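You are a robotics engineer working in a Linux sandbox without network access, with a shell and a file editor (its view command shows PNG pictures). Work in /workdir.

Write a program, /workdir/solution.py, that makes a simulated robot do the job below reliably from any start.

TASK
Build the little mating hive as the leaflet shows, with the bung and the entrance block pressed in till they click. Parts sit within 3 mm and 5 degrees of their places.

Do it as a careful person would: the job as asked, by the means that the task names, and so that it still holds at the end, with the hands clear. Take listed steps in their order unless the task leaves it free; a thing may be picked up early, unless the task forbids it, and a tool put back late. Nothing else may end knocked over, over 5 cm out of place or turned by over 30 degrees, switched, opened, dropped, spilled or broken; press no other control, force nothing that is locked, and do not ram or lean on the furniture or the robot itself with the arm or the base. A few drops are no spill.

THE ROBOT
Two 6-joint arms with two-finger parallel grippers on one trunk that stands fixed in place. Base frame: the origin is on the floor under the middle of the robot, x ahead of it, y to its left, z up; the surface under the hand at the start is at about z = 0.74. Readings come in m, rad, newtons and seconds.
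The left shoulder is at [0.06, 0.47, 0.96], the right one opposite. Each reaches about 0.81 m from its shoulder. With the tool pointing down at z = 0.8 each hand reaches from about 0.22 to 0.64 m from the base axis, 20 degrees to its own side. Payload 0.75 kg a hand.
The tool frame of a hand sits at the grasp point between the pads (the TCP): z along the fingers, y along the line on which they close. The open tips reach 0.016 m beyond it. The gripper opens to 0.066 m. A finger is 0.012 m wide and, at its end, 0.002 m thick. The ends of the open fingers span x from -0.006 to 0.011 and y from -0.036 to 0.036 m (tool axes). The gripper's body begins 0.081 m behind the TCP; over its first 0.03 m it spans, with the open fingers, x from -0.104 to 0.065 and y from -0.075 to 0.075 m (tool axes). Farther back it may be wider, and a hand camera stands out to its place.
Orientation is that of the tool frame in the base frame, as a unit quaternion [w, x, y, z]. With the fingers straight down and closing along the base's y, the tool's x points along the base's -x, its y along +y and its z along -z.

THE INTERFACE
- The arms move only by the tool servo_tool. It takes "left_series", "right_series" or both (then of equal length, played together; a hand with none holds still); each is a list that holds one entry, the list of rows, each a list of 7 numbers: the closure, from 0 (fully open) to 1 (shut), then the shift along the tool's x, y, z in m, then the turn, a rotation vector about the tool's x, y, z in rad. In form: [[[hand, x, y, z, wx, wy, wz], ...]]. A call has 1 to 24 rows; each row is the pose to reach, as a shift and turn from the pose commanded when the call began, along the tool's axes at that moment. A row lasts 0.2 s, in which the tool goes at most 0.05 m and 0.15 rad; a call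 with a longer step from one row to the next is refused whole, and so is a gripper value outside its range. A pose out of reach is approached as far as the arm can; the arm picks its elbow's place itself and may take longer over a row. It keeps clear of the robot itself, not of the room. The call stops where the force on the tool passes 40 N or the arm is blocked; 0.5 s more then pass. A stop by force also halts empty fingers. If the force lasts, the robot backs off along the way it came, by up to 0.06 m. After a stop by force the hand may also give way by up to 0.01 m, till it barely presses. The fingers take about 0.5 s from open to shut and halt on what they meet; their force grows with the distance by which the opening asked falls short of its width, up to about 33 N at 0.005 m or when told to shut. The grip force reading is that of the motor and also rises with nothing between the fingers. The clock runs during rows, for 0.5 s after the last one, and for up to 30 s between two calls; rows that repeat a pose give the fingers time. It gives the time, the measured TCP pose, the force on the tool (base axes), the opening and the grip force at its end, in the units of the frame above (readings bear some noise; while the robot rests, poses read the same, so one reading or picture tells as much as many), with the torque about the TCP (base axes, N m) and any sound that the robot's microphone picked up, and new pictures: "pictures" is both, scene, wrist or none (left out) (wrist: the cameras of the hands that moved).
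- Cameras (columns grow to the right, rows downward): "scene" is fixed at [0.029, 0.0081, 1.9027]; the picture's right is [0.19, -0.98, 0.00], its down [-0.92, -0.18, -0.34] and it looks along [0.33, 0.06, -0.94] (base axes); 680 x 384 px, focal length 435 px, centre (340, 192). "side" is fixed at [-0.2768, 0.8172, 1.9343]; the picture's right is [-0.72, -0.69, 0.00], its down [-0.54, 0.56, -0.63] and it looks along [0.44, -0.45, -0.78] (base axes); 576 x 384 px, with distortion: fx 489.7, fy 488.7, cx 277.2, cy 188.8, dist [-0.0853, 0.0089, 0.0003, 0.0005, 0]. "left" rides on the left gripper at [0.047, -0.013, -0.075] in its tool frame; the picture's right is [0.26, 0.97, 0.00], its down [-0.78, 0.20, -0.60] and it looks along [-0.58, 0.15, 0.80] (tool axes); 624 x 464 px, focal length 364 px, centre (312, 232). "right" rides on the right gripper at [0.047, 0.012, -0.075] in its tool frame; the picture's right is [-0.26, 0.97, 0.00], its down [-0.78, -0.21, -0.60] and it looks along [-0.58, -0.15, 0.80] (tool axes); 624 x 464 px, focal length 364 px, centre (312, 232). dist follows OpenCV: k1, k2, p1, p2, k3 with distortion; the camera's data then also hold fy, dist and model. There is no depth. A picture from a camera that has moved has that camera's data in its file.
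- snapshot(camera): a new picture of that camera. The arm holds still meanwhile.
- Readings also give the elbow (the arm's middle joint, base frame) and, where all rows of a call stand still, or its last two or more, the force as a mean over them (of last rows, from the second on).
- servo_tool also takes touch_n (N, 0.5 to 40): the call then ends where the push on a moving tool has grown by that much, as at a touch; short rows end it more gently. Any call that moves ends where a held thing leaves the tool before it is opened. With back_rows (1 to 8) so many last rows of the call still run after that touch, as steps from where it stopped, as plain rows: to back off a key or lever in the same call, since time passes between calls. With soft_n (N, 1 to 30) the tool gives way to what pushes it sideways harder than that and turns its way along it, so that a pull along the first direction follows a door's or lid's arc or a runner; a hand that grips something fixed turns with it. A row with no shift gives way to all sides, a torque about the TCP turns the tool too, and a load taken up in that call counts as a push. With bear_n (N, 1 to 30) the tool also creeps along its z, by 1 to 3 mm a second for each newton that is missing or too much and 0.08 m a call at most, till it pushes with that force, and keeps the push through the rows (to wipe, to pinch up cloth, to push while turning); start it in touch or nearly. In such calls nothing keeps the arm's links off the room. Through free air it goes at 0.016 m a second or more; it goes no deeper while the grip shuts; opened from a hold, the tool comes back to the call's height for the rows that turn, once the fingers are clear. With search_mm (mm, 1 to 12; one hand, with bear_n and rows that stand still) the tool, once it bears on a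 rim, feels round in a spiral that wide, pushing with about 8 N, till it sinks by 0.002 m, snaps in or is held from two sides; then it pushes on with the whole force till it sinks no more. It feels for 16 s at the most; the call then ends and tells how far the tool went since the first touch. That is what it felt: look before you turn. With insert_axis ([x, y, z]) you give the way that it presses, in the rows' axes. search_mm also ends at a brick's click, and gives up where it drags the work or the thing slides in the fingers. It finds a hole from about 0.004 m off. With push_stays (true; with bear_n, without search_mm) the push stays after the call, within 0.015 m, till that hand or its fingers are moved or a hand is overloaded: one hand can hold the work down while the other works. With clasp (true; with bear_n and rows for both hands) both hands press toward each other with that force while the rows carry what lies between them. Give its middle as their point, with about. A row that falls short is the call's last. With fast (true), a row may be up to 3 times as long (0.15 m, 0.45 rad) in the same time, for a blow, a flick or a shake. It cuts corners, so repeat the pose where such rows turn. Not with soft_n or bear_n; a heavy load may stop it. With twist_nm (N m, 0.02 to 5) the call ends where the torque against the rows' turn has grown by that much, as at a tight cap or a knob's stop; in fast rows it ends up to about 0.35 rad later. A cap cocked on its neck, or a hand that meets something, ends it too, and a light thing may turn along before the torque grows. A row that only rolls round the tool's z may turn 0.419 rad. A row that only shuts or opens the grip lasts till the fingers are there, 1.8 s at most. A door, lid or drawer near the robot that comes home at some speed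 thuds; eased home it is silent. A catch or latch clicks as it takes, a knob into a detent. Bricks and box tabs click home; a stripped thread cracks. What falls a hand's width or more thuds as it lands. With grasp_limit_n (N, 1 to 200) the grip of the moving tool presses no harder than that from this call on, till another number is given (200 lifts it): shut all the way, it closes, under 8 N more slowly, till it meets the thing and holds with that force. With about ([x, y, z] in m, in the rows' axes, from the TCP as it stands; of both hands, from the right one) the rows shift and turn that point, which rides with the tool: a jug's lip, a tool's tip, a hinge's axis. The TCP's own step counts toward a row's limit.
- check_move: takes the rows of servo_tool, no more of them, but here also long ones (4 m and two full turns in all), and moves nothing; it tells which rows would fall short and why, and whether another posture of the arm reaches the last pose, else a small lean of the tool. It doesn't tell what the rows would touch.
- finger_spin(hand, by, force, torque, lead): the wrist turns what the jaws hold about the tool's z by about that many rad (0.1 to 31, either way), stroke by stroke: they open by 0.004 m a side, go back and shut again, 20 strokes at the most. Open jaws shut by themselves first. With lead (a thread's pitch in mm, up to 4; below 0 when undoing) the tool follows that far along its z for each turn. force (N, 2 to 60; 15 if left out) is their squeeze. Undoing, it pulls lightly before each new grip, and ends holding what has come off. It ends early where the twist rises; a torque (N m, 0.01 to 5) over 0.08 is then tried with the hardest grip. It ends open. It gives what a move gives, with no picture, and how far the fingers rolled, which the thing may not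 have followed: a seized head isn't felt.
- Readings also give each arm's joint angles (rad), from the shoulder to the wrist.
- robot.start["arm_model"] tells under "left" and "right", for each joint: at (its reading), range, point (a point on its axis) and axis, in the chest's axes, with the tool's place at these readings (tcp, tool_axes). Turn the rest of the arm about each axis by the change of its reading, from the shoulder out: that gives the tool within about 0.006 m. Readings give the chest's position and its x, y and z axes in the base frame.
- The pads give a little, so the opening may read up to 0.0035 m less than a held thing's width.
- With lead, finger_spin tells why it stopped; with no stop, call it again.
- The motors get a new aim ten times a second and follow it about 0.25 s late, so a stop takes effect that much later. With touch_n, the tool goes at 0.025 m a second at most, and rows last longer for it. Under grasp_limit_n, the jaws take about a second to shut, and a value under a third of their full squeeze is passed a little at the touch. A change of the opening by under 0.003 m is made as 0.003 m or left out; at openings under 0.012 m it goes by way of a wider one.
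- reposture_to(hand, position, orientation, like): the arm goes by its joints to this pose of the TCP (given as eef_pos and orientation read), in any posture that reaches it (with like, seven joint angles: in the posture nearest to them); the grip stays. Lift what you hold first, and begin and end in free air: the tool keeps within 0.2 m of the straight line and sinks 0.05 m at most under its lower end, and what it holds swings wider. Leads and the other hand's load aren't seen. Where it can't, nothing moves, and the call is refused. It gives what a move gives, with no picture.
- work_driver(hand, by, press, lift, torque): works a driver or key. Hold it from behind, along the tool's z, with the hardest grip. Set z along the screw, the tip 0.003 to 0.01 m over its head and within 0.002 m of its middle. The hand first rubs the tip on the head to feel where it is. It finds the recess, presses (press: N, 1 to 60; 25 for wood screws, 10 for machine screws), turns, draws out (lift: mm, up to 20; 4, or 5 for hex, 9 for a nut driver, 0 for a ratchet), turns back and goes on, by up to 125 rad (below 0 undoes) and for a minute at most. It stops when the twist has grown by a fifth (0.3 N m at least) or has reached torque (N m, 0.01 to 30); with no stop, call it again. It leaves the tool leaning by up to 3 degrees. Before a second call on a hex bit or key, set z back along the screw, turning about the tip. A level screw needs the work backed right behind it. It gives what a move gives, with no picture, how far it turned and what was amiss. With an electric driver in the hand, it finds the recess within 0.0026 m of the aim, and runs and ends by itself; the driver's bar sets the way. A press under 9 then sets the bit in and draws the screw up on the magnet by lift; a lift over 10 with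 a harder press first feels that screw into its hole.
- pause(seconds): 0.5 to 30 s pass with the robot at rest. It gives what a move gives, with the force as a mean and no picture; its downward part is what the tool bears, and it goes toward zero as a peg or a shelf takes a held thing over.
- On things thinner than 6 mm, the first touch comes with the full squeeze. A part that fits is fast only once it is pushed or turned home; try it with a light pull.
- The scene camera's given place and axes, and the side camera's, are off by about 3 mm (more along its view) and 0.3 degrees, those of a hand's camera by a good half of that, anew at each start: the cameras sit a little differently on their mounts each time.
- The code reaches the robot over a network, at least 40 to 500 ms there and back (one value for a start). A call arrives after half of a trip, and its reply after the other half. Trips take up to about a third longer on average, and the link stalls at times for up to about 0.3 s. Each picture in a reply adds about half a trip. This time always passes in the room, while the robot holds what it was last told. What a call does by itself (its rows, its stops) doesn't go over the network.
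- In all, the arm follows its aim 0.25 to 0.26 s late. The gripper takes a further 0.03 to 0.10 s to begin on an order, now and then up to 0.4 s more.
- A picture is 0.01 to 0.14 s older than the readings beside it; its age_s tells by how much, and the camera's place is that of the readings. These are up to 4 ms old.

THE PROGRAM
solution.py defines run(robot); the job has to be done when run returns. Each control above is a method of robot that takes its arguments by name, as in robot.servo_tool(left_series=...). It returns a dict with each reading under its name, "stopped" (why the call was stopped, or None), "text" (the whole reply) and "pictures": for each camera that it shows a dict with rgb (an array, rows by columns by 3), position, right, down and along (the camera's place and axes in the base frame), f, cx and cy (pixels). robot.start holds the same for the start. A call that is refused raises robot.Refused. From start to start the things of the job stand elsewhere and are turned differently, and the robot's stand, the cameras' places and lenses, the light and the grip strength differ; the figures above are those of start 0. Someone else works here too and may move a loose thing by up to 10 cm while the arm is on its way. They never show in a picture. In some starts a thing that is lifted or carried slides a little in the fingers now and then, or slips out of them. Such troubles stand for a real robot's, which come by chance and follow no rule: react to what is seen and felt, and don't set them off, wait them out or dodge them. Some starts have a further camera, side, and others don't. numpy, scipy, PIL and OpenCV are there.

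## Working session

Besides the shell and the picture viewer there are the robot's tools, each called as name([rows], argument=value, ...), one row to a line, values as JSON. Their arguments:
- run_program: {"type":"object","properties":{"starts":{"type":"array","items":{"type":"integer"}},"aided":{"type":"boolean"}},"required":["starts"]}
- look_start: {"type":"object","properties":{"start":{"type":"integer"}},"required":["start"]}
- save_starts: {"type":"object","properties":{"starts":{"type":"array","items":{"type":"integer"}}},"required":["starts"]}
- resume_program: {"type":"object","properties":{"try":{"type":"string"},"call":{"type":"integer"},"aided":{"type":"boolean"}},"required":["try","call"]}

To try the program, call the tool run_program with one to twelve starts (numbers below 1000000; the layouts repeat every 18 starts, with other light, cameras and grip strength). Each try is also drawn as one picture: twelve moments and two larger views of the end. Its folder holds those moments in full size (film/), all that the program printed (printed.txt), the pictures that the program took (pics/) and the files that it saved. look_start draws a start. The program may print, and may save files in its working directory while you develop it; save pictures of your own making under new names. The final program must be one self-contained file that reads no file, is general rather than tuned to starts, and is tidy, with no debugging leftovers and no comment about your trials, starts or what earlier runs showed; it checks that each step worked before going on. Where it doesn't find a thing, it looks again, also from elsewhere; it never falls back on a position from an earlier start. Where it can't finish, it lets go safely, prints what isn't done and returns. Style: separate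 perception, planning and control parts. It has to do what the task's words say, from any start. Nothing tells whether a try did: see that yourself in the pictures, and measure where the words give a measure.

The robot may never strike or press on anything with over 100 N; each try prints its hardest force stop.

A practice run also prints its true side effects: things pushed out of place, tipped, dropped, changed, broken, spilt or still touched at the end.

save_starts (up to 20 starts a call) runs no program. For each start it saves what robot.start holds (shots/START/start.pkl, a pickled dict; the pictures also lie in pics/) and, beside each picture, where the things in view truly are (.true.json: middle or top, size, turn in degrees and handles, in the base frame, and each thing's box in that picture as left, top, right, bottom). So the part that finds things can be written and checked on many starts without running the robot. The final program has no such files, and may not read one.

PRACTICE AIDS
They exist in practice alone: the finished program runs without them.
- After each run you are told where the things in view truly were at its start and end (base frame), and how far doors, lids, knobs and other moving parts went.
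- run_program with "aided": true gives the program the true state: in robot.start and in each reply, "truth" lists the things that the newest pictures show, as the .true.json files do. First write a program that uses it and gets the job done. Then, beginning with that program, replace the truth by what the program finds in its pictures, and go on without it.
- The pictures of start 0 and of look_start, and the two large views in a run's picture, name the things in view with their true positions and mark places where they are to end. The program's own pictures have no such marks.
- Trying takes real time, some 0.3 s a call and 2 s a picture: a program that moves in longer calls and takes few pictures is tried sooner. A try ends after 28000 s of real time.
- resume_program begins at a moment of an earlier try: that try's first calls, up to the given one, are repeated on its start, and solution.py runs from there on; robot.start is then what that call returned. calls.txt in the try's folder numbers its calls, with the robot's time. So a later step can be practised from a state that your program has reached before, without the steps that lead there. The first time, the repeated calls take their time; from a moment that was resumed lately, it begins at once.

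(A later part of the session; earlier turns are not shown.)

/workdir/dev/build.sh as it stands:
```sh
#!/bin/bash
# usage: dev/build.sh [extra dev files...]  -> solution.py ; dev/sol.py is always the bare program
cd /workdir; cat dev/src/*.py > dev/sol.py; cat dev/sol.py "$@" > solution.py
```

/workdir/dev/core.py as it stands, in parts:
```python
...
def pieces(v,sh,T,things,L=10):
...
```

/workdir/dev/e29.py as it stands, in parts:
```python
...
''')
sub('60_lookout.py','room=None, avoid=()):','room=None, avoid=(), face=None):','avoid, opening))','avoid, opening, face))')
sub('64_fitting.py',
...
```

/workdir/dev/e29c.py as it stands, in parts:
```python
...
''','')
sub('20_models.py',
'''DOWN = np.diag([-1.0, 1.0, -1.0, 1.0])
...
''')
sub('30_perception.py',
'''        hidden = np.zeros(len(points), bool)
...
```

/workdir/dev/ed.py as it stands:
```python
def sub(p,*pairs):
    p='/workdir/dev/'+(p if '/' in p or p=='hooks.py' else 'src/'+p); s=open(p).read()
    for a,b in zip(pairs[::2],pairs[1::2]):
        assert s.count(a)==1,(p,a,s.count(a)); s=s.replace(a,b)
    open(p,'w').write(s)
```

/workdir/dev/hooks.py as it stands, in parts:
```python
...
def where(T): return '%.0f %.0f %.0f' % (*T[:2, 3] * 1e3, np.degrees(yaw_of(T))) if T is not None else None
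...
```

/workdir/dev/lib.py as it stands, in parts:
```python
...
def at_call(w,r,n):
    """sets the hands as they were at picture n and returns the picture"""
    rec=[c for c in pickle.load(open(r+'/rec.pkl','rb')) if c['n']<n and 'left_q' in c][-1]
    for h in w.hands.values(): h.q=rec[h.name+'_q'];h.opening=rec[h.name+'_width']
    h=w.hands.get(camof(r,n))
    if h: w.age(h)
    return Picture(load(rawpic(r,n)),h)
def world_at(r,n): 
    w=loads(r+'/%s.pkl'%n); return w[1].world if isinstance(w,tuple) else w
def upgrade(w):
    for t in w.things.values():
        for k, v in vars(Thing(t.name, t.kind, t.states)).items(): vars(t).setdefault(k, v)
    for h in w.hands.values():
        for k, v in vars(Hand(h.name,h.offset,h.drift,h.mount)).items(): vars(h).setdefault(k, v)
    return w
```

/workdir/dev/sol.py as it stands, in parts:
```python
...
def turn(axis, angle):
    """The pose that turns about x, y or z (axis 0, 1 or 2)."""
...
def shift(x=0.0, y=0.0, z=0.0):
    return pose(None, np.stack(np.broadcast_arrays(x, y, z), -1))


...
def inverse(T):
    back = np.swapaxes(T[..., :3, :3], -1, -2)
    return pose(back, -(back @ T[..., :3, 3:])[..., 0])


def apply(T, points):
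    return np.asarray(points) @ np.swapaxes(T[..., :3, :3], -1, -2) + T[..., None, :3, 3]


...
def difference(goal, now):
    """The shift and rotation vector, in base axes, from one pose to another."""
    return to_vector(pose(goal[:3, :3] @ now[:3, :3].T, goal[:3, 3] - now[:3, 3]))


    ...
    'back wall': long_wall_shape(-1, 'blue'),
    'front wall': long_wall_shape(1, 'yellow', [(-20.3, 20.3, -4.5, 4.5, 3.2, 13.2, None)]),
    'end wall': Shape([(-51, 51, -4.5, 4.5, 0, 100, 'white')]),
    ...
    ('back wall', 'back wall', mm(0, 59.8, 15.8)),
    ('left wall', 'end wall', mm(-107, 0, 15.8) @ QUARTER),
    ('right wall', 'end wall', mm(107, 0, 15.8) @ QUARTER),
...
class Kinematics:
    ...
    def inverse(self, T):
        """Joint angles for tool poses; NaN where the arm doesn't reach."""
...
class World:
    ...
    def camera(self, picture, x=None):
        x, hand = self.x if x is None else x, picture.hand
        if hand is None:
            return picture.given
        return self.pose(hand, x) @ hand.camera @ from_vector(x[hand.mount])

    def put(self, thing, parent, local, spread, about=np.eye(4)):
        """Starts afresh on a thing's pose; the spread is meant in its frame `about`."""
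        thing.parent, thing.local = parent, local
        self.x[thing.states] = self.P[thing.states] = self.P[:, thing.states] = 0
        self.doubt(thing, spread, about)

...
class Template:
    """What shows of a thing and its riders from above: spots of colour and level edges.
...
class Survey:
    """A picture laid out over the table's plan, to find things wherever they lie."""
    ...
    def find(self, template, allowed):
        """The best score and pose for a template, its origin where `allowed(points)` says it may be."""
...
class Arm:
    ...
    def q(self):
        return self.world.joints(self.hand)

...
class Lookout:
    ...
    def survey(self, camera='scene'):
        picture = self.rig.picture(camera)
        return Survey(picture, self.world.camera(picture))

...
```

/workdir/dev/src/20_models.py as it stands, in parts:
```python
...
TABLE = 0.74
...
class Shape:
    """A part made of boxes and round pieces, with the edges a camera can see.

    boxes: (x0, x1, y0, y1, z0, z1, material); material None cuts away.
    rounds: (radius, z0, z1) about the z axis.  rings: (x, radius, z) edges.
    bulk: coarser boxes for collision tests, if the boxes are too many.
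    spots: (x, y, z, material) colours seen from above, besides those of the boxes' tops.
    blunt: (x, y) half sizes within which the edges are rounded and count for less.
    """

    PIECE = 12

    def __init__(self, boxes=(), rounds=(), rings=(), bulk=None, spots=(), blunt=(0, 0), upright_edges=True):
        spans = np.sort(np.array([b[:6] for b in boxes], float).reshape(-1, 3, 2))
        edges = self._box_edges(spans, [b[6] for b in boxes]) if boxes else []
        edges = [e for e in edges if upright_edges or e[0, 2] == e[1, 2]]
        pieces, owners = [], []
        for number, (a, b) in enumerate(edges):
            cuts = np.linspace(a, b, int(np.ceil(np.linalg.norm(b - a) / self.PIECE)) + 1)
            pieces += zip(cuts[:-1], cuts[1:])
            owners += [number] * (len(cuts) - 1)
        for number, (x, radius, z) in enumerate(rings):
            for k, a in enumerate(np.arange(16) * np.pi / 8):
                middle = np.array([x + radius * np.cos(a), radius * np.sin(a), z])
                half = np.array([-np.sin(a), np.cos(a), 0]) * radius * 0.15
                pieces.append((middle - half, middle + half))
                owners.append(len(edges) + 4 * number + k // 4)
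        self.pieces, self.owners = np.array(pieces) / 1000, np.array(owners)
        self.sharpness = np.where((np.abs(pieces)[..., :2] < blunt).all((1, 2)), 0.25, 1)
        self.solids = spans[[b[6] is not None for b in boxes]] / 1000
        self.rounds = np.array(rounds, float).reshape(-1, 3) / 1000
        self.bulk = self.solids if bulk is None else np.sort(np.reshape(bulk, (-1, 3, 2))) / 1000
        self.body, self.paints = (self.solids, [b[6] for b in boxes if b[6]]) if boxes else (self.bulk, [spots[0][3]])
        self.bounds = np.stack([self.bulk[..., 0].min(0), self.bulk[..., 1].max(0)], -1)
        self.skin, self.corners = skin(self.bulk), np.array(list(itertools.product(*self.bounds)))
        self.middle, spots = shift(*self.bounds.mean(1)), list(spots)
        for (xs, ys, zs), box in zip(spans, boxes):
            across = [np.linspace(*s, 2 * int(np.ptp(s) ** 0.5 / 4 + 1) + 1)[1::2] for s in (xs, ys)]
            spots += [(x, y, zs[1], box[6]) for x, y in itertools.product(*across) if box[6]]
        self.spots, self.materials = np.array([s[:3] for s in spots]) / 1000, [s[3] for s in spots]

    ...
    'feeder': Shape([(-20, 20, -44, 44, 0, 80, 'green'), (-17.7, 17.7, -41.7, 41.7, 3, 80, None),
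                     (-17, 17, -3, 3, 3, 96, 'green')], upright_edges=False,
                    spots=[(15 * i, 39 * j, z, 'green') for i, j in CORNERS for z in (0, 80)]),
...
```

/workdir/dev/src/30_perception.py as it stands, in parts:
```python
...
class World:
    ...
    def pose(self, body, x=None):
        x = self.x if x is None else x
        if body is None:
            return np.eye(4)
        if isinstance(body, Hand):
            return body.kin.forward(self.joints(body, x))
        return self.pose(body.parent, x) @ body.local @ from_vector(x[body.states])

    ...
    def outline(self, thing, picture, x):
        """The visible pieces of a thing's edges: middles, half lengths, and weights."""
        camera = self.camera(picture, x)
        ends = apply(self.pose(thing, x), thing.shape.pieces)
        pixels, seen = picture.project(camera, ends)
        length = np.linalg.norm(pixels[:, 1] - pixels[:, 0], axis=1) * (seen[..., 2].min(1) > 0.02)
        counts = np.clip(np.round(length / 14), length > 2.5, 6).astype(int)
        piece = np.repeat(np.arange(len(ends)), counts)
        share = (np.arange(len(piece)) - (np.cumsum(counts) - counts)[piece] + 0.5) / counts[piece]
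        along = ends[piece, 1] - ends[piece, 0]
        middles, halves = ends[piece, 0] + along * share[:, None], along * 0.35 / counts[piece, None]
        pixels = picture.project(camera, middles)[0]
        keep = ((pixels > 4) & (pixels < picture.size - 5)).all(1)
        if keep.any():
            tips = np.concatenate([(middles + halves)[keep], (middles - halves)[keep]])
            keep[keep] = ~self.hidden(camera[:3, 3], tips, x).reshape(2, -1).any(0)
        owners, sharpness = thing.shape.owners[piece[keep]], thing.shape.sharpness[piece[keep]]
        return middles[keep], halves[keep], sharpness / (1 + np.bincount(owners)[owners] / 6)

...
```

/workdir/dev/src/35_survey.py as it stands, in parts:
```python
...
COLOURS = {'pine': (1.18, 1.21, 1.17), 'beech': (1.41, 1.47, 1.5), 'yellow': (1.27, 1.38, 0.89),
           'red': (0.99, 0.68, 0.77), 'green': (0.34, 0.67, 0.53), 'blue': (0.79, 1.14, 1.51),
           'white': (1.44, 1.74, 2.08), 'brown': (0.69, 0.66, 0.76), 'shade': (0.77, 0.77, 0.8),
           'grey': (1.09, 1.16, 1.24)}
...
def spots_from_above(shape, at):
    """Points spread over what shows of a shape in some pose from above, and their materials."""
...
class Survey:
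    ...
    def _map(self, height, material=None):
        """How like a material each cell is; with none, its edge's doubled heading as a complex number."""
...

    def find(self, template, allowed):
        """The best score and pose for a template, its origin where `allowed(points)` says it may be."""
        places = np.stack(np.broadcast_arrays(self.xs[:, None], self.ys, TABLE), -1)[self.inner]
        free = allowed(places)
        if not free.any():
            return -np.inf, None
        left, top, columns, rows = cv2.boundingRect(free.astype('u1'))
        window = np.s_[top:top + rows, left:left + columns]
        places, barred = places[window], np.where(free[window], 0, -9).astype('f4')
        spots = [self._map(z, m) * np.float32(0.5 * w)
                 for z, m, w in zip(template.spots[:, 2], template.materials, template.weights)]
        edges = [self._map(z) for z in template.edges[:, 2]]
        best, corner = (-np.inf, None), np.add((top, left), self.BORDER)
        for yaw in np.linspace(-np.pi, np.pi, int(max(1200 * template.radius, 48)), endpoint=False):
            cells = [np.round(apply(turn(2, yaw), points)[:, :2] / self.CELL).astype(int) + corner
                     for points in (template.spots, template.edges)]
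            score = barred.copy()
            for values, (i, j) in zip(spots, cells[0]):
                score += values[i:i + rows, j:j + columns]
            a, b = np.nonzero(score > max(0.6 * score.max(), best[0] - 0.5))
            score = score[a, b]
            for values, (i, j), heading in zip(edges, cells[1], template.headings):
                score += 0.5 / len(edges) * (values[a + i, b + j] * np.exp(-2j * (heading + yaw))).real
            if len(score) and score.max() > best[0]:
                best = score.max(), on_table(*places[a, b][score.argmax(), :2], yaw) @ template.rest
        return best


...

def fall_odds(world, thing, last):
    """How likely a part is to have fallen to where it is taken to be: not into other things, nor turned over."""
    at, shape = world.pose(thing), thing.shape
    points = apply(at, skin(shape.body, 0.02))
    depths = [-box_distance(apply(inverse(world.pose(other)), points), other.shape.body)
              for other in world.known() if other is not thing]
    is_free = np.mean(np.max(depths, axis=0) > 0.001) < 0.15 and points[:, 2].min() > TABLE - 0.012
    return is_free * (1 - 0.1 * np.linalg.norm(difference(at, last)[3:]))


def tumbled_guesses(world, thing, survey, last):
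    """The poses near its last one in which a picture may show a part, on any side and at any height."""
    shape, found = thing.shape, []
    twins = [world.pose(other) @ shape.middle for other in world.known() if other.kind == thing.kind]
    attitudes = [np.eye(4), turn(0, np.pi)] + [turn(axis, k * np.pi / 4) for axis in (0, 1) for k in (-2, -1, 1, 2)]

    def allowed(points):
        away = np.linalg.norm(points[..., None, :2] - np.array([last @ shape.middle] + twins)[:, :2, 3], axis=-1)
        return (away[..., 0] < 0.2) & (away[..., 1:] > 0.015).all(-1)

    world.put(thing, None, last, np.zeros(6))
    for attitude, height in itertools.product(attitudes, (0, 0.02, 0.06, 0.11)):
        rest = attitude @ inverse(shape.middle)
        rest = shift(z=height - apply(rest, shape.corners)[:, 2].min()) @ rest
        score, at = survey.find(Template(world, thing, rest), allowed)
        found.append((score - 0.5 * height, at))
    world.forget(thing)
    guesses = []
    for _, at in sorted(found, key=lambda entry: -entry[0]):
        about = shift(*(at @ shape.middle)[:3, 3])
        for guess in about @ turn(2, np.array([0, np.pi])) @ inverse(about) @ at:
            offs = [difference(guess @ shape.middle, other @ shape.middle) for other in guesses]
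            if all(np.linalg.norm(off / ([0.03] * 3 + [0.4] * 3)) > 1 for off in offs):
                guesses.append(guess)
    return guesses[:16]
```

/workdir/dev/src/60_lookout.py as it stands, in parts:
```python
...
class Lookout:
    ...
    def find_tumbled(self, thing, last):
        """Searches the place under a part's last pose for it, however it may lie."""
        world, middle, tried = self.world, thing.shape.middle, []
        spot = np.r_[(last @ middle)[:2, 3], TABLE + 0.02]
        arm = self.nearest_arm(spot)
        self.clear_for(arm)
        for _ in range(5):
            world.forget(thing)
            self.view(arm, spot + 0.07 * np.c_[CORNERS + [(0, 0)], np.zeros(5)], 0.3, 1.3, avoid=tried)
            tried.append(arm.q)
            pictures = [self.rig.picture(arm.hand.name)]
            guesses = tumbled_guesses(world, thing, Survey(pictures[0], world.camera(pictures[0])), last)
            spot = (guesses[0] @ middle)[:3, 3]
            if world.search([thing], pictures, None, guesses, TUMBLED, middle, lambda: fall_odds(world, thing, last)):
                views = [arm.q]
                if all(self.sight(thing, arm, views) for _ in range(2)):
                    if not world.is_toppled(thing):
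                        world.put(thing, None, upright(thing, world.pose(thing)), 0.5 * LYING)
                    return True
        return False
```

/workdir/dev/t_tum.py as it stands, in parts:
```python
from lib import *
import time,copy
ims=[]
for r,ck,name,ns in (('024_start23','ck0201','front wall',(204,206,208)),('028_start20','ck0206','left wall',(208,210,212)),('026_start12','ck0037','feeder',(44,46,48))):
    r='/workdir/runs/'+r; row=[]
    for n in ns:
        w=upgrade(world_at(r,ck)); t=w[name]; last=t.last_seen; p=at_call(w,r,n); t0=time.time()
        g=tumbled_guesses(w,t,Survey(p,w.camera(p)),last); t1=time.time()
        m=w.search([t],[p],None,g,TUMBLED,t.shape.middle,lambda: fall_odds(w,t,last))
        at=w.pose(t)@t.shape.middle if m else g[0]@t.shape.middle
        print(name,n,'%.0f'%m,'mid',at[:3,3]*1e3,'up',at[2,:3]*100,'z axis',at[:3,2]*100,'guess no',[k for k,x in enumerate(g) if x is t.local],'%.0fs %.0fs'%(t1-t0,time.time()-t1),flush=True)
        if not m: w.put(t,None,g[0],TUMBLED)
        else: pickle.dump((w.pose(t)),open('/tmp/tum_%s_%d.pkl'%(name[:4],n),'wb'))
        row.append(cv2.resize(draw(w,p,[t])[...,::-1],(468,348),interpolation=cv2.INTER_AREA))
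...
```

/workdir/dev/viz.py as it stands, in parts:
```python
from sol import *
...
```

```bash
cd /workdir/dev; cat src/50_control.py; cat hooks.py; cat lib.py
```

```text
# ============================================================ control

class Stopped(Trouble):
    """The robot ended a move early."""


class Arm:
    """Drives one arm along joint paths and makes up for the play in its joints.

    A joint comes to rest short of its aim by `sag + bias + play * direction`;
    bias and play are learnt from the readings after each free move.
    """

    PLAY = np.array([0.002, 0.02, 0.009, 0.004, 0.004, 0.004])
    STIFFNESS = np.array([155, 260, 230, 80, 80, 20])

    def __init__(self, rig, hand):
        self.rig, self.world, self.hand, self.kin = rig, rig.world, hand, hand.kin
        self.closure = 0.0
        self.start_afresh()

    def start_afresh(self):
        """Takes the arm to be aimed at where it is. After a stop that is only roughly so."""
        self.aim, self.side, self.aim_known = self.hand.q + self.sag(self.hand.q), np.zeros(6), False
        self.lag = np.c_[np.zeros(6), self.PLAY]
        self.lag_doubt = np.array([np.diag([0.008, 0.25 * play]) ** 2 for play in self.PLAY])

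    def sag(self, q):
        """How far the joints give under the arm's own weight."""
        at_wrist, at_tool = self.kin.jacobian(q, self.kin.frames(q)[4][:3, 3]), self.kin.jacobian(q)
        sag = (2.2 * at_wrist[2] + 2.8 * at_tool[2]) / self.STIFFNESS
        sag[1] -= 0.003 + 0.015 * np.sin(q[1] + 0.196)
        return sag

    def offset(self, q):
        """How far from a posture the aim lies that holds the arm there, in the middle of its play."""
        return self.sag(q) + self.lag[:, 0]

    @property
    def is_pressing(self):
        return self.hand.force[2] > 18

    @property
    def q(self):
        return self.world.joints(self.hand)

    @property
    def pose(self):
        return self.world.pose(self.hand)

    def solve(self, poses):
        q = self.kin.inverse(poses)
        if np.isnan(q).any():
            raise Trouble(f'out of the {self.hand.name} arm\'s reach')
        return q

    def aims(self, postures, step):
        """The joint aims, one for each row, that take the arm through true postures."""
        corners = np.vstack([self.q, postures])
        tools = self.kin.forward(corners)
        moves = [difference(b, a) for a, b in zip(tools[:-1], tools[1:])]
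        rows = np.maximum([max(np.linalg.norm(m[:3]) / step, np.linalg.norm(m[3:]) / 0.12) for m in moves],
                          np.abs(np.diff(corners, axis=0) * [0.5, 0.5, 0.4, 0.4, 0.25, 0.2]).max(1) / step)
        marks = np.r_[0, np.cumsum(rows)]
        times = np.linspace(0, marks[-1], int(marks[-1]) + 2)
        path = np.stack([np.interp(times, marks, joint) for joint in corners.T], 1)
        aims, turned = [], path[0]
        for q in path[1:]:
            moving = np.abs(q - turned) > 0.0006
            self.side = np.where(moving, np.sign(q - turned), self.side)
            turned = np.where(moving, q, turned)
            aims.append(q - self.world.correction(self.hand) + self.offset(q) + self.lag[:, 1] * self.side)
        return aims

    def learn(self, before):
        """Updates bias and play from where the joints have come to rest."""
        moved, short = self.hand.q - before, self.aim - self.hand.q - self.sag(self.hand.q)
        for j, (lag, doubt) in enumerate(zip(self.lag, self.lag_doubt)):
            doubt[0, 0] += 0.0008 ** 2 + 0.006 ** 2 * min(np.abs(moved).max(), 1)
            sense = np.array([1, self.side[j]])
            gain = doubt @ sense / (sense @ doubt @ sense + 0.0015 ** 2)
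            lag += gain * (short[j] - sense @ lag)
            doubt -= np.outer(gain, sense @ doubt)
            lag[1] = np.clip(lag[1], 0.3 * self.PLAY[j], 1.8 * self.PLAY[j])

    def follow(self, postures, step=0.03, free=True, rest=0):
        before = self.hand.q
        aims = self.aims(postures, step)
        self.rig.play({self: aims + aims[-1:] * rest})
        if free and not self.is_pressing:
            self.learn(before)

    def straight(self, goal, step=0.015, free=True):
        self.follow(self.solve(line(self.pose, goal)), step, free)

    def travel(self, goal):
        """Goes to a posture by a clear way."""
        if not self.aim_known and strain(self.q) < 3:
            self.start_afresh()
            self.aim_known = self.rig.aim_outright(self)
        opening = max(self.hand.opening, FULL_OPENING * (1 - self.closure))
        self.follow(Room(self.world, self.hand, opening=opening).route(self.q, goal, self.world.random), rest=2)

    def withdraw(self, posture):
        """Goes to a posture of rest, unless it is there."""
        if np.abs(self.q - posture).max() > 0.2:
            self.travel(posture)

    def error(self, goal, point=np.eye(4)):
        """How far a frame that rides with the tool is from where the tool's goal puts it."""
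        return difference(goal @ point, self.pose @ point)

    def settle(self, goal, within=0.001, point=np.eye(4), tries=5):
        """Corrects the pose till the readings agree with the goal."""
        for _ in range(tries):
            error = self.error(goal, point)
            off = max(np.linalg.norm(error * [1, 1, 0.5, 0, 0, 0]), 0.08 * np.linalg.norm(error[3:]))
            if off < within or self.is_pressing:
                return
            self.follow(self.solve(goal[None]), 0.01)

    def lift(self, way, least=0.0, step=0.015):
        """Moves straight by a vector, or as far along it as the arm goes with ease."""
        q = self.kin.inverse(line(self.pose, shift(*way) @ self.pose, 0.005))
        count = np.argmin(np.r_[strain(q) < max(strain(self.q), 1) + 1.5, False])
        if count < len(q) * least / np.linalg.norm(way):
            raise Trouble(f'the {self.hand.name} hand cannot draw back')
        if count:
            self.follow(q[:count], step)

    def pushing(self, goal, force, point):
        """The aim that has a point on the tool push with a force while the tool is held at its goal."""
        q = self.solve(goal)
        give = force @ self.kin.jacobian(q, (goal @ point)[:3, 3])[:3] / self.STIFFNESS
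        play = self.lag[:, 1]
        return q - self.world.correction(self.hand) + self.offset(q) + give + 0.5 * np.clip(give, -play, play)

    def prepare(self, opening):
        """Sets the fingers' opening for the next move."""
        self.closure = float(np.clip(1 - opening / FULL_OPENING, 0, 1))

    def grip(self, opening, **options):
        self.prepare(opening)
        self.rig.play({self: [self.aim] * 2}, **options)


class Rig:
    """The robot: sends rows, keeps the world's readings up to date, takes pictures."""

    def __init__(self, robot, world):
        self.robot, self.world, self.heard = robot, world, ''
        self.read(robot.start)
        self.arms = {name: Arm(self, hand) for name, hand in world.hands.items()}
        for name in HANDS:
            self.picture(name, robot.start['pictures'].get(name))

    def read(self, reply):
        """Joint angles are read coarsely, so the finer reading of the TCP refines them."""
        weights = np.repeat([1 / 0.0001, 1 / 0.0006], 3)
        for name, hand in self.world.hands.items():
            q = np.delete(reply[name + '_joint angles'], 2)
            axes = Rotation.from_quat(np.roll(reply[name + '_orientation'], -1)).as_matrix()
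            gap = difference(pose(axes, reply[name + '_eef_pos']), hand.kin.forward(q))
            system = np.r_[hand.kin.jacobian(q) * weights[:, None], np.eye(6) / 0.0005]
            hand.q = q + np.linalg.lstsq(system, np.r_[gap * weights, np.zeros(6)], rcond=None)[0]
            hand.opening, hand.force = reply[name + '_width'], reply[name + '_ft_force']
        self.heard += str(reply.get('heard', ''))

    def play(self, aims, **options):
        """Sends joint aims for one or both arms as rows of tool poses."""
        length = max(map(len, aims.values()))
        joints = np.stack([[arm.aim] + rows + rows[-1:] * (length - len(rows)) for arm, rows in aims.items()], 1)
        path = []
        for a, b in zip(joints[:-1], joints[1:]):
            moves = np.array([difference(arm.kin.forward(v), arm.kin.forward(u)) for arm, u, v in zip(aims, a, b)])
            parts = (np.linalg.norm(moves.reshape(-1, 2, 3), axis=2) / [0.045, 0.13]).max()
            path += list(np.linspace(a, b, int(parts) + 2)[1:])
        for rows in np.array_split(path, len(path) // 23 + 1):
            series = {}
            for k, arm in enumerate(aims):
                steps = inverse(arm.kin.forward(arm.aim)) @ arm.kin.forward(rows[:, k])
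                series[arm.hand.name + '_series'] = [[[arm.closure] + to_vector(s).tolist() for s in steps]]
            try:
                reply = self.robot.servo_tool(**series, **options)
            except self.robot.Refused as refusal:
                raise Trouble(f'the robot has refused a move: {refusal}') from refusal
            self.read(reply)
            halted = False
            for k, arm in enumerate(aims):
                arm.aim = rows[-1, k]
                if reply['stopped'] or f'{arm.hand.name} hand out of reach' in reply['text']:
                    arm.start_afresh()
                    halted = True
            if halted:
                raise Stopped(reply['stopped'] or 'a move has fallen short')

    def aim_outright(self, arm):
        """Sends an arm's aim as a pose, not as a step from the last one. Tells whether the robot has taken it."""
        tool = arm.kin.forward(arm.aim)
        try:
            reply = self.robot.reposture_to(
                hand=arm.hand.name, position=tool[:3, 3].tolist(), like=np.insert(arm.aim, 2, 0).tolist(),
                orientation=np.roll(Rotation.from_matrix(tool[:3, :3]).as_quat(), 1).tolist())
        except self.robot.Refused:
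            return False
        self.read(reply)
        return not reply['stopped']

    def relax(self, arms):
        """Takes the push off some arms: aims them at where they are."""
        for arm in arms:
            arm.side = np.zeros(6)
        self.play({arm: [arm.hand.q + arm.offset(arm.hand.q)] for arm in arms})

    def picture(self, camera, data=None):
        if data is None:
            data = self.robot.snapshot(camera=camera)['pictures'][camera]
        hand = self.world.hands.get(camera)
        picture = Picture(data, hand)
        if hand:
            if hand.camera is None:
                hand.camera, hand.lens = inverse(hand.kin.forward(hand.q)) @ picture.given, Lens(data)
            self.world.age(hand)
        return picture


# ---------------------------------------------------------------- dev hooks
import sys, types, pickle, io, base64, traceback, time, zlib
np.set_printoptions(suppress=True, linewidth=200, precision=1)
_m = types.ModuleType('sol'); sys.modules['sol'] = _m
for _k, _v in list(globals().items()):
    if isinstance(_v, type) and _v.__module__ == World.__module__ and _k != 'World': _v.__module__ = 'sol'; setattr(_m, _k, _v)
World.__module__ = 'sol'; _m.World = World
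D = types.SimpleNamespace(n=0, t=0, log=open('log.txt', 'w'), rec=[], job=None, depth=0, report='', quiet=False)
def log(*a): print('%d %.0fs' % (D.n, D.t), ' ' * D.depth, *a, file=D.log, flush=True)
class Spy:
    def __init__(s, robot): s.r = robot; s.start = robot.start; s.Refused = robot.Refused
    def __getattr__(s, name):
        def call(**k):
            D.n += 1
            r = getattr(s.r, name)(**k); D.t = r.get('time', D.t)
            if name != 'snapshot':
                rec = {a: b for a, b in r.items() if a not in ('pictures', 'truth', 'text')}; rec['n'] = D.n; rec['opts'] = {a: b for a, b in k.items() if 'series' not in a}
                rec['moved'] = [h for h in HANDS if h + '_series' in k]; D.rec.append(rec)
                extra = [l for l in r['text'].split('\n') if not l.startswith(('time', 'left_', 'right_', 'chest', 'truth'))]
                extra = [l for l in extra if l.strip() and 'joints allow' not in l and 'stops so far' not in l]
                if r['stopped'] or extra: log('!!', extra, *[(h, r[h + '_eef_pos'], r[h + '_ft_force'], r[h + '_width']) for h in rec['moved'] if r['stopped']])
            return r
        return call
_play = Rig.play
def play(s, aims, **o):
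    try: _play(s, aims, **o)
    finally:
        for h, a in s.arms.items(): D.rec[-1][h + '_aim'] = a.aim.copy(); D.rec[-1][h + '_q'] = a.hand.q.copy(); D.rec[-1][h + '_side'] = a.side.copy(); D.rec[-1][h + '_lag'] = a.lag.copy()
Rig.play = play
def overlay(w, pic, things):
    im = np.clip(pic.rgb * 1.2, 0, 255).astype('u1'); C = w.camera(pic)
    for t in things:
        m, h, o = w.outline(t, pic, w.x)
        for a, b in zip(pic.project(C, m - h * .6)[0], pic.project(C, m + h * .6)[0]): cv2.line(im, tuple((a * 16).astype(int)), tuple((b * 16).astype(int)), (0, 255, 255), 1, cv2.LINE_AA, 4)
    return im[..., ::-1]
_picture = Rig.picture
def picture(s, camera, data=None):
    p = _picture(s, camera, data); p.n = D.n; return p
Rig.picture = picture
_conv = World._convinces
def conv(w, things, m, needed):
    hits, weight, number, step = m.hits, m.trace.weight, m.trace.number, m.step
    D.report = f'{hits @ weight / weight.sum():.2f} chi {step @ step:.0f}/{len(step)} ' + ' '.join(f'{things[k].name[:2]}{m.share(number == k, 0):.2f}x{(number == k).sum()}' for k in np.unique(number) if (number == k).sum() > 15 or k == 0)
    if len(m.trace.pictures) > 1: D.report += ' |' + ''.join(f' {m.share(m.trace.shot == k, 0):.2f}x{(m.trace.shot == k).sum()}' for k in range(2))
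    return _conv(w, things, m, needed)
World._convinces = conv
_fit = World.fit
def fit(w, things, pictures, *a, **k):
    D.report = 'unseen'; m = _fit(w, things, pictures, *a, **k)
    if D.report == 'told': return m
    log(('s-' if D.quiet else '') + ('fit' if m else 'FAIL'), things[0].name, [p.n for p in pictures], D.report, '=%.0f' % m if D.quiet else '')
    D.report = 'told'
    for p in pictures:
        if not D.quiet and (m or getattr(p, 'drawn', 0) == 0):
            p.drawn = 1; cv2.imwrite('o%04d.jpg' % p.n, overlay(w, p, w.known()), [1, 85])
            if not m and p is pictures[0]: open('w%04d.pkl' % p.n, 'wb').write(dumps(w))
    return m
World.fit = fit
_search = World.search
def search(w, things, pictures, *a, **k):
    D.quiet = True
    try: m = _search(w, things, pictures, *a, **k)
    finally: D.quiet = False
    for p in pictures:
        if m: cv2.imwrite('o%04d.jpg' % p.n, overlay(w, p, w.known()), [1, 85])
    return m
World.search = search
def where(T): return '%.0f %.0f %.0f' % (*T[:2, 3] * 1e3, np.degrees(yaw_of(T))) if T is not None else None
_detect = Lookout.detect
def detect(s, survey, thing, around=None, *a):
    r = _detect(s, survey, thing, around, *a); d = around is not None and r[1] is not None and np.linalg.norm((r[1] - around)[:2, 3]) * 1e3
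    D.dets = getattr(D, 'dets', []) + ['%s %.2f %s' % (thing.name, r[0], '~%.0f/%.0f' % (d, np.degrees(wrap(yaw_of(r[1]) - yaw_of(around)))) if d and d < 15 else '@' + str(where(r[1])))]
    if not getattr(D, 'batch', 0): log('det', *D.dets); D.dets = []
    return r
Lookout.detect = detect
_glance = Lookout.glance
def glance(s):
    D.batch = 1; old = {t: s.world.pose(t) for t in s.world.lying()}
    try: _glance(s)
    finally: D.batch = 0; log('glance', ', '.join(getattr(D, 'dets', []))); D.dets = []
    for t, T in old.items():
        if not np.allclose(T, s.world.pose(t)): log('!! MOVED', t.name, where(T), '->', where(s.world.pose(t)))
Lookout.glance = glance
def traced(cls, *names):
    for name in names:
        def wrap_(f, name=name):
            def g(s, *a, **k):
                log(name, *[getattr(x, 'name', None) or x.hand.name for x in a if isinstance(x, (Thing, Arm))], *[x for x in a if isinstance(x, (str, float))]); D.depth += 1
                try: return f(s, *a, **k)
                except Trouble as e:
                    if not getattr(e, 'told', 0): e.told = 1; log('TROUBLE in', name, e)
                    raise
                finally: D.depth -= 1
            return g
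        setattr(cls, name, wrap_(getattr(cls, name)))
traced(Handling, 'pick', 'set_down', 'pass_on'); traced(Job, 'park_part', 'drag', 'build', 'recover', 'bring_floor'); traced(Lookout, 'sight', 'hunt', 'find_fallen', 'calibrate')
_close = Handling.take_hold
def take_hold(s, arm, thing, grip, *a):
    e = to_vector(inverse(grip @ PAD) @ s.world.relative(arm.hand, thing) @ PAD) * 1e3
    try: _close(s, arm, thing, grip, *a)
    finally: log('close err', e, 'lean %.0f' % np.degrees(np.arccos(-grip[2, 2])), 'pad', (grip @ PAD)[:3, 3] * 1e3, 'q', (arm.q * 100).round().astype(int), 'width %.1f' % (arm.hand.opening * 1e3))
Handling.take_hold = take_hold
_held = Handling.check_held
def check_held(s, thing, pictures):
    a = s.world.relative(thing, thing.parent); _held(s, thing, pictures); b = s.world.relative(thing, thing.parent)
    v = to_vector(inverse(PAD) @ b @ inverse(a) @ PAD) * 1e3
    if max(np.linalg.norm(v[:3]), np.linalg.norm(v[3:]) / 20) > 1: log('held moved', v, 'w %.1f' % (thing.parent.opening * 1e3))
Handling.check_held = check_held
_look = Fitting.look
def look(s, *a, **k):
    r = _look(s, *a, **k); log('offset', s.offset() * 1e3); return r
Fitting.look = look
class Pk(pickle.Pickler):
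    def persistent_id(s, o):
        if isinstance(o, Spy): return 'robot'
        if isinstance(o, Floorplan): return 'plan'
        if isinstance(o, Shape): return next(k for k, v in SHAPES.items() if v is o)
def dumps(o): b = io.BytesIO(); Pk(b).dump(o); return zlib.compress(b.getvalue())
def loads(b, robot=None):
    u = pickle.Unpickler(io.BytesIO(zlib.decompress(b))); u.persistent_load = lambda k: robot if k == 'robot' else None if k == 'plan' else SHAPES[k]; return u.load()
def checkpoint(tag):
    open('ck%04d.pkl' % D.n, 'wb').write(dumps((D.n, D.job, tag))); log('CHECKPOINT', tag)
    pickle.dump(D.rec, open('rec.pkl', 'wb'))
_build = Job.build
def build(s, thing):
    checkpoint(thing.name); _build(s, thing)
    w = s.world; log('DONE', thing.name, to_vector(inverse(PLACES[thing.name]) @ w.relative(thing, s.floor))[:3] * 1e3, 'misfit %.2f' % misfit(thing, w.relative(thing, s.floor)), 'hive', where(w.pose(s.floor)),
        *(['feeder', w.relative(w['feeder'], s.floor)[:3, 3] * 1e3] if thing.name in ('excluder', 'frame 4') else []))
Job.build = build
_bring = Job.bring_floor
def bring(s): checkpoint('floor'); _bring(s); log('STATION', where(s.world.pose(s.floor)), '%.1f' % s.station_cost)
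Job.bring_floor = bring
_recover = Job.recover
def recover(s, thoroughly): checkpoint('recover'); _recover(s, thoroughly)
Job.recover = recover
_press = PressFitting.press
def press(s, *a):
    n = len(D.rec); _press(s, *a); R = s.world.pose(s.floor)[:3, :3]
    log('press', ' | '.join('%s %s%s' % ((np.array(c['left_eef_pos']) - D.rec[n - 1]['left_eef_pos']) @ R @ s.WAY * 1e3 // .1 / 10, np.round([c['left_ft_force'] @ R @ s.WAY, c['right_ft_force'] @ R @ s.WAY]).astype(int), c.get('heard') or '') for c in D.rec[n:]))
PressFitting.press = press
traced(Fitting, 'offer', 'release', 'turn_back'); traced(PressFitting, 'push_home'); traced(BlockFitting, 'set_brace', 'start_in')
RESUME = None
_run = run
def run(robot):
    spy = Spy(robot)
    try:
        if RESUME:
            D.n, job, tag = loads(base64.b64decode(RESUME), spy); D.job = job; job.rig.read(robot.start); job.plan = Floorplan(job.world)
            if globals().get('PATCH'): PATCH(job)
            for t in job.world.things.values():
                for k, v in vars(Thing(t.name, t.kind, t.states)).items(): vars(t).setdefault(k, v)
            try:
                if tag == 'recover': job.recover(False)
                if not job.station_cost: job.attempt(job.bring_floor)
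                for _ in range(17):
                    if job.to_do() and job.to_do()[0].name != STOP: job.attempt(job.build, job.to_do()[0])
            except Trouble as e: print('Stopping', e)
            job.finish()
        else:
            init = Job.__init__
            def grab(s, r): init(s, r); D.job = s
            Job.__init__ = grab; _run(spy)
    except Exception: log('CRASH', traceback.format_exc()); print(D.n, traceback.format_exc()[-400:])
    log('END cpu %.0f' % time.process_time(), [t.name for t in D.job.to_do()]); checkpoint('end')
STOP = None
from viz import *
import sys,zlib,io
def loads(f):
    u = pickle.Unpickler(io.BytesIO(zlib.decompress(open(f,'rb').read()))); u.persistent_load = lambda k: None if k in('robot','plan') else SHAPES[k]; return u.load()
def rawpic(r,n):
    calls=[l.split() for l in open(r+'/calls.txt')]
    snaps=[int(c[0]) for c in calls if 'snapshot' in c]
    fs=[f for f in sorted(glob.glob(r+'/pics/*.png'),key=lambda f:int(os.path.basename(f).split('_')[0])) if not os.path.basename(f).startswith('000')]
    return fs[len(fs)-len(snaps)+snaps.index(n)] if len(fs)>=len(snaps) else fs[snaps.index(n)-len(snaps)]
import re
def camof(r,n): return re.search(r'_(left|right|scene)\.png',rawpic(r,n)).group(1)
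def at_call(w,r,n):
    """sets the hands as they were at picture n and returns the picture"""
    rec=[c for c in pickle.load(open(r+'/rec.pkl','rb')) if c['n']<n and 'left_q' in c][-1]
    for h in w.hands.values(): h.q=rec[h.name+'_q'];h.opening=rec[h.name+'_width']
    h=w.hands.get(camof(r,n))
    if h: w.age(h)
    return Picture(load(rawpic(r,n)),h)
def world_at(r,n): 
    w=loads(r+'/%s.pkl'%n); return w[1].world if isinstance(w,tuple) else w
def upgrade(w):
    for t in w.things.values():
        for k, v in vars(Thing(t.name, t.kind, t.states)).items(): vars(t).setdefault(k, v)
    for h in w.hands.values():
        for k, v in vars(Hand(h.name,h.offset,h.drift,h.mount)).items(): vars(h).setdefault(k, v)
    return w
```

```bash
cd /workdir/dev; ./build.sh >/dev/null 2>&1; cat > t_dbg.py <<'E'
from lib import *
for r,ck,name,ns in (('024_start23','ck0201','front wall',(204,)),('028_start20','ck0206','left wall',(208,)),('026_start12','ck0037','feeder',(44,))):
    r='/workdir/runs/'+r
    w=upgrade(world_at(r,ck)); thing=w[name]; last=thing.last_seen; p=at_call(w,r,ns[0]); survey=Survey(p,w.camera(p)); shape=thing.shape
    print(name,thing.local is None, last[:3,3], p.hand and p.hand.name)
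    attitudes = [np.eye(4), turn(0, np.pi)] + [turn(axis, k * np.pi / 4) for axis in (0, 1) for k in (-2, -1, 1, 2)]
    w.put(thing, None, last, np.zeros(6))
    for a in attitudes:
        rest = a @ inverse(shape.middle)
        rest = shift(z=0 - apply(rest, shape.corners)[:, 2].min()) @ rest
        T=Template(w,thing,rest)
        print(len(T.spots),len(np.unique(T.edges,axis=0)),'%.3f'%T.radius,survey.find(T,lambda q: np.linalg.norm(q[...,:2]-last[:2,3],axis=-1)<.2)[0])
E
python3 t_dbg.py
```

```text
front wall True [0.7 0.4 0.8] left
73 88 0.098 0.33659163
73 64 0.098 0.38118088
81 62 0.108 0.60018075
72 92 0.105 0.51631564
72 96 0.105 0.39631605
81 96 0.108 0.42716888
53 26 0.050 0.4645896
69 96 0.105 0.35472152
69 96 0.101 0.32838944
53 26 0.050 0.42548603
left wall True [0.5 0.5 0.8] left
81 20 0.051 0.5525636
81 20 0.051 0.5523897
81 36 0.068 0.19289497
81 44 0.062 0.28989157
81 44 0.062 0.2932902
81 36 0.068 0.19092265
81 20 0.050 0.47175935
81 9 0.060 0.32894492
81 9 0.060 0.3403532
81 20 0.050 0.5473844
feeder True [ 0.4 -0.   0.9] right
81 52 0.046 0.53208244
81 24 0.046 0.59842056
79 14 0.050 0.68465763
72 24 0.047 0.6453424
72 24 0.047 0.64100546
79 14 0.050 0.6856726
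73 24 0.062 0.7736061
73 50 0.055 0.61731887
73 50 0.055 0.6136617
73 24 0.062 0.76404256
```

```bash
cd /workdir/dev; python3 - <<'E'
from ed import sub
sub('35_survey.py',"""        found.append((score - 0.5 * height, at))
""","""        found += [(score - 0.5 * height, at)] * bool(score > 0)
""")
sub('60_lookout.py',"""            spot = (guesses[0] @ middle)[:3, 3]
            if world""","""            spot = (guesses[0] @ middle)[:3, 3] if guesses else spot
            if world""")
E
sed -i 's/def detect(s, survey, thing, around=None, \*a):/def detect(s, survey, thing, around=None, *a, **k):/; s/r = _detect(s, survey, thing, around, \*a);/r = _detect(s, survey, thing, around, *a, **k);/' hooks.py
./build.sh >/dev/null; time python3 t_tum.py
```

```text
front wall 204 41 mid [605.2 357.7 770.6] up [ -0.1 100.   -0.5] z axis [-99.6   8.5  -0.5] guess no [4] 15s 5s
front wall 206 67 mid [606.6 356.2 771.1] up [  0. 100.   0.] z axis [-99.6   8.7   0. ] guess no [6] 14s 4s
front wall 208 51 mid [605.9 354.6 770.3] up [ -0.3 100.    0.3] z axis [-99.6   9.    0.3] guess no [6] 12s 3s
left wall 208 8 mid [546.6 476.  809.5] up [  0.3  -2.3 100. ] z axis [  2.2   0.6 100. ] guess no [7] 7s 2s
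left wall 210 10 mid [456.5 495.2 758.2] up [-16.8 -98.2  -8.2] z axis [ 14.6 -98.6  -8.2] guess no [10] 8s 2s
left wall 212 16 mid [532.5 421.5 809.2] up [ 73.9 -10.4  66.5] z axis [-2.3 74.6 66.5] guess no [5] 7s 3s
feeder 44 15 mid [342.5 -79.  791.7] up [ 78.  -13.1  61.1] z axis [-79.1   1.9  61.1] guess no [13] 6s 3s
feeder 46 17 mid [334.  -95.4 816.1] up [-0.6 99.6  8.7] z axis [-99.5  -4.2   8.7] guess no [11] 7s 4s
feeder 48 7 mid [306.4 -81.8 783.3] up [ -4.8 -99.2  11.9] z axis [  4.3 -99.2  11.9] guess no [7] 8s 4s
real	1m56.864s
user	2m29.213s
sys	0m1.547s
```

View /workdir/view/w.png

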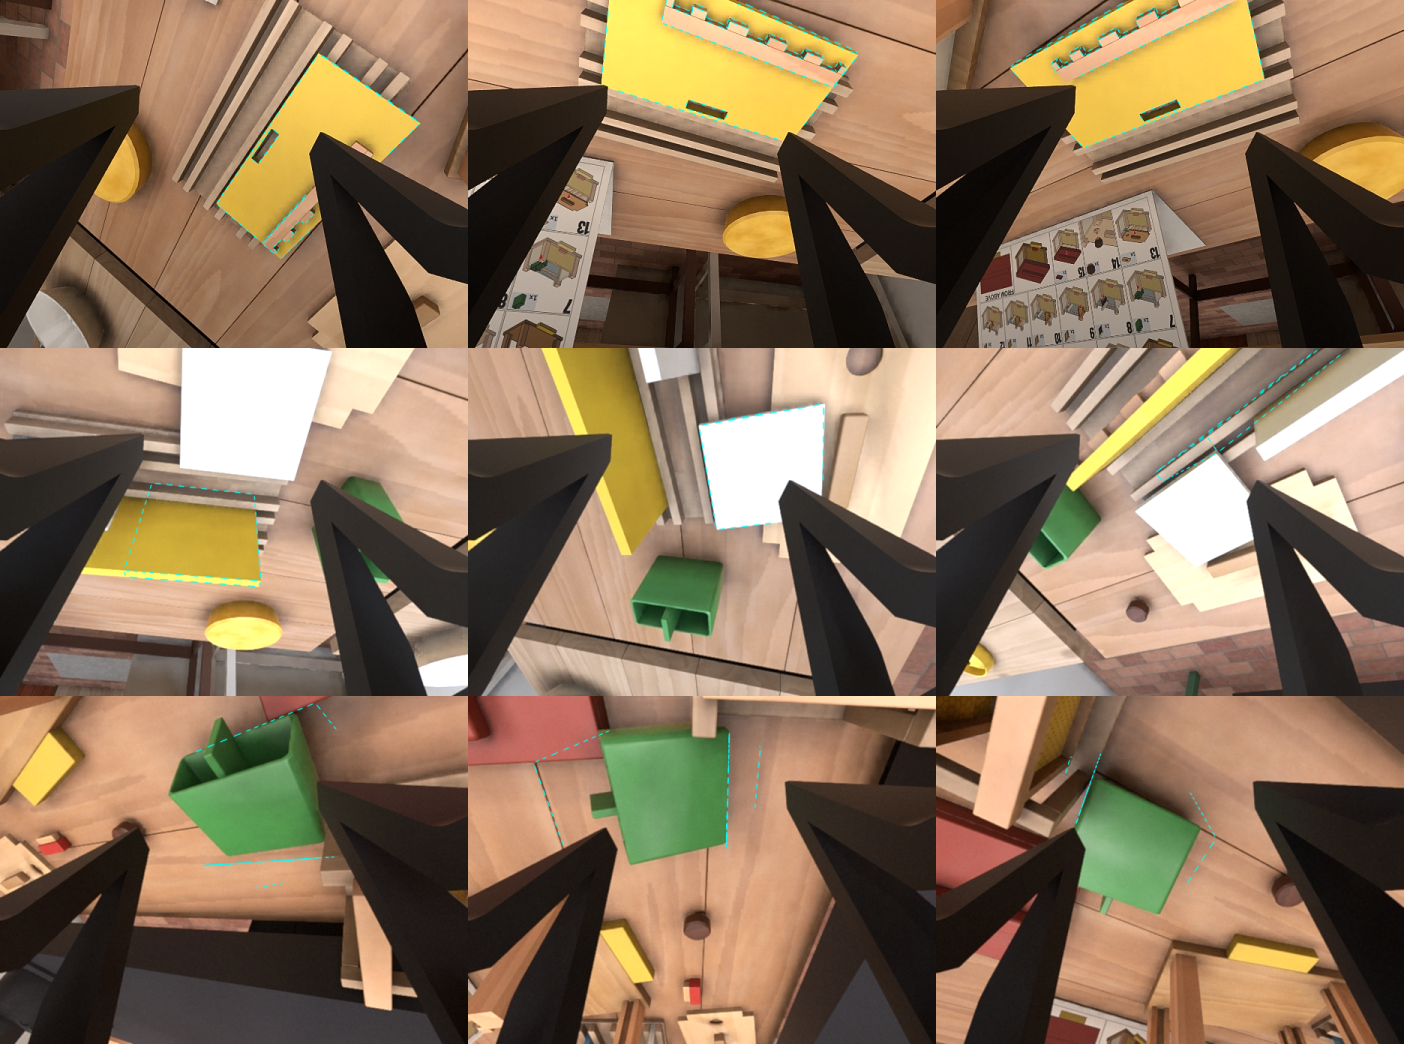

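```bash
cd /workdir/dev; python3 - <<'E'
from ed import sub
sub('20_models.py',"""    blunt: (x, y) half sizes within which the edges are rounded and count for less.
""","""    blunt: (x, y) half sizes within which the edges are rounded and count for less.
    round_sides: the upright edges are too round to go by, unless the part lies.
""",
"blunt=(0, 0), upright_edges=True):","blunt=(0, 0), round_sides=False):",
"""        edges = [e for e in edges if upright_edges or e[0, 2] == e[1, 2]]
""","",
"""        self.sharpness = np.where(""","""        self.is_round = round_sides & (self.pieces[:, 0, 2] != self.pieces[:, 1, 2])
        self.sharpness = np.where(""",
"upright_edges=False,","round_sides=True,")
sub('30_perception.py',"""        camera = self.camera(picture, x)
        ends = apply(self.pose(thing, x), thing.shape.pieces)
""","""        camera, at = self.camera(picture, x), self.pose(thing, x)
        ends = apply(at, thing.shape.pieces)
""",
"""        counts = np.clip(np.round(length / 14)""","""        length[thing.shape.is_round] *= at[2, 2] < 0.9
        counts = np.clip(np.round(length / 14)""")
sub('35_survey.py',"""    def find(self, template, allowed):""",'''    def likeness(self, shape, at):
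        """How well the colours agree with a shape in some pose."""
        spots, materials = spots_from_above(shape, at)
        rows, columns = (np.abs(line - spots[:, k, None]).argmin(1) for k, line in enumerate((self.xs, self.ys)))
        return np.mean([self._map(z - TABLE, material)[i, j] if material in COLOURS else 0.5
                        for i, j, z, material in zip(rows, columns, spots[:, 2], materials)])

    def find(self, template, allowed):''',
'''def fall_odds(world, thing, last):
    """How likely a part is to have fallen to where it is taken to be: not into other things, nor turned over."""
''','''def fall_odds(world, thing, survey, last):
    """How likely a part is to have fallen to where it is taken to be, by the colours and the room there."""
''',
"""    return is_free * (1 - 0.1 * np.linalg.norm(difference(at, last)[3:]))""",
"""    return is_free * max(survey.likeness(shape, at) - 0.2, 0) * (1 - 0.1 * np.linalg.norm(difference(at, last)[3:]))""")
sub('60_lookout.py',"""            guesses = tumbled_guesses(world, thing, Survey(pictures[0], world.camera(pictures[0])), last)
""","""            survey = Survey(pictures[0], world.camera(pictures[0]))
            guesses, odds = tumbled_guesses(world, thing, survey, last), lambda: fall_odds(world, thing, survey, last)
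""","TUMBLED, middle, lambda: fall_odds(world, thing, last)):","TUMBLED, middle, odds):")
E
sed -i 's/g=tumbled_guesses(w,t,Survey(p,w.camera(p)),last)/sv=Survey(p,w.camera(p)); g=tumbled_guesses(w,t,sv,last)/; s/fall_odds(w,t,last)/fall_odds(w,t,sv,last)/; s/print(name,n,/print(name,n,"like %.2f"%sv.likeness(t.shape,w.pose(t)) if m else "-",/' t_tum.py
sed -i "s/for r,ck,name,ns in ((.024_start23.*,(204,206,208)),/for r,ck,name,ns in (/" t_tum.py
./build.sh >/dev/null; time python3 t_tum.py
```

```text
left wall 208 - 0 mid [578. 488. 790.] up [  0.   0. 100.] z axis [  0.   0. 100.] guess no [] 11s 2s
left wall 210 like 0.74 6 mid [456.5 495.2 758.2] up [-16.8 -98.2  -8.2] z axis [ 14.6 -98.6  -8.2] guess no [10] 10s 3s
left wall 212 like 0.88 10 mid [455.6 495.1 760.9] up [  0.2 -98.7  15.9] z axis [97.9 13.1 15.9] guess no [2] 9s 4s
feeder 44 like 0.80 9 mid [346.6 -66.2 771.7] up [-93.9  -1.6  34.2] z axis [93.7  6.7 34.2] guess no [7] 7s 4s
feeder 46 like 0.68 10 mid [352.  -68.1 770.2] up [-93.9  -7.5  33.4] z axis [94.1  5.  33.4] guess no [2] 8s 5s
feeder 48 like 0.49 4 mid [339.9 -75.8 787.2] up [-93.4  33.4 -12.4] z axis [  9.3 -98.8 -12.4] guess no [1] 7s 4s
real	1m15.998s
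user	1m38.679s
sys	0m1.303s
```

View /workdir/view/w.png

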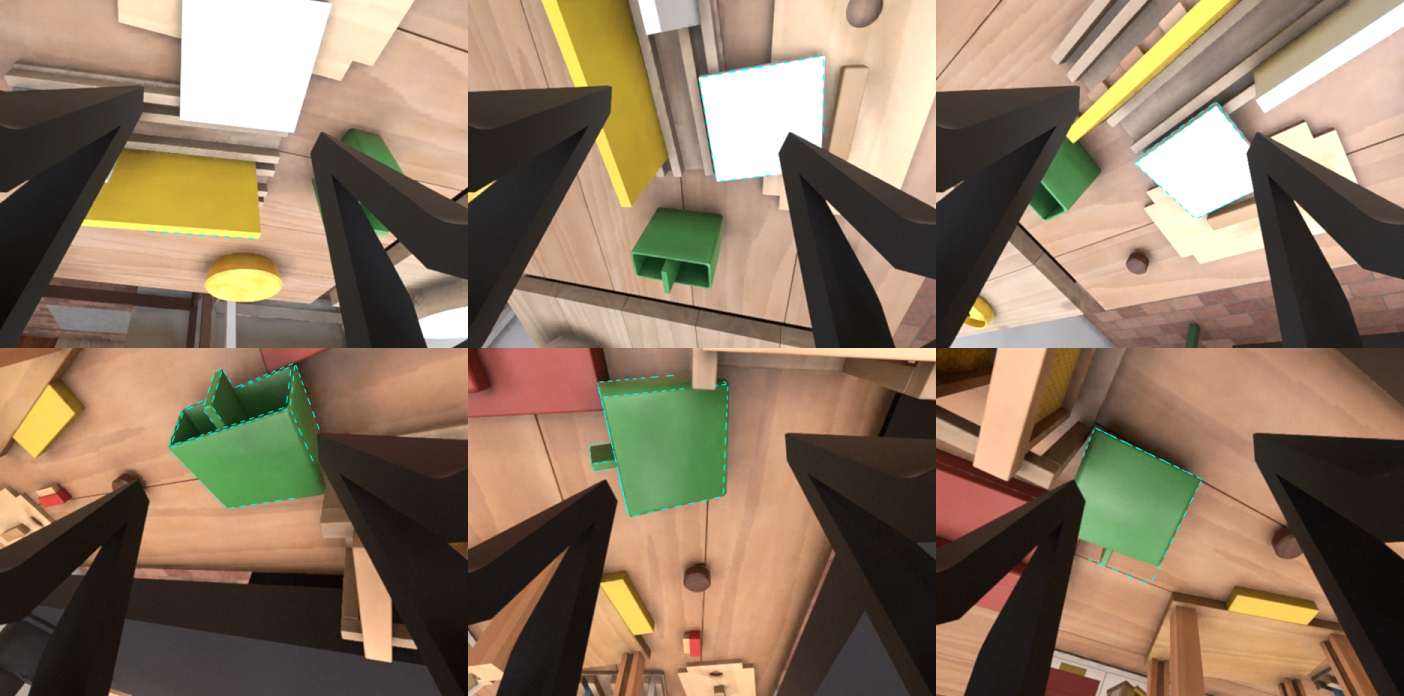

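```bash
cd /workdir; grep -n "likeness\|is_round" dev/src/*.py
```

```text
dev/src/20_models.py:40:        self.is_round = round_sides & (self.pieces[:, 0, 2] != self.pieces[:, 1, 2])
dev/src/30_perception.py:327:        length[thing.shape.is_round] *= at[2, 2] < 0.9
dev/src/35_survey.py:112:    def likeness(self, shape, at):
dev/src/35_survey.py:159:    return is_free * max(survey.likeness(shape, at) - 0.2, 0) * (1 - 0.1 * np.linalg.norm(difference(at, last)[3:]))
```

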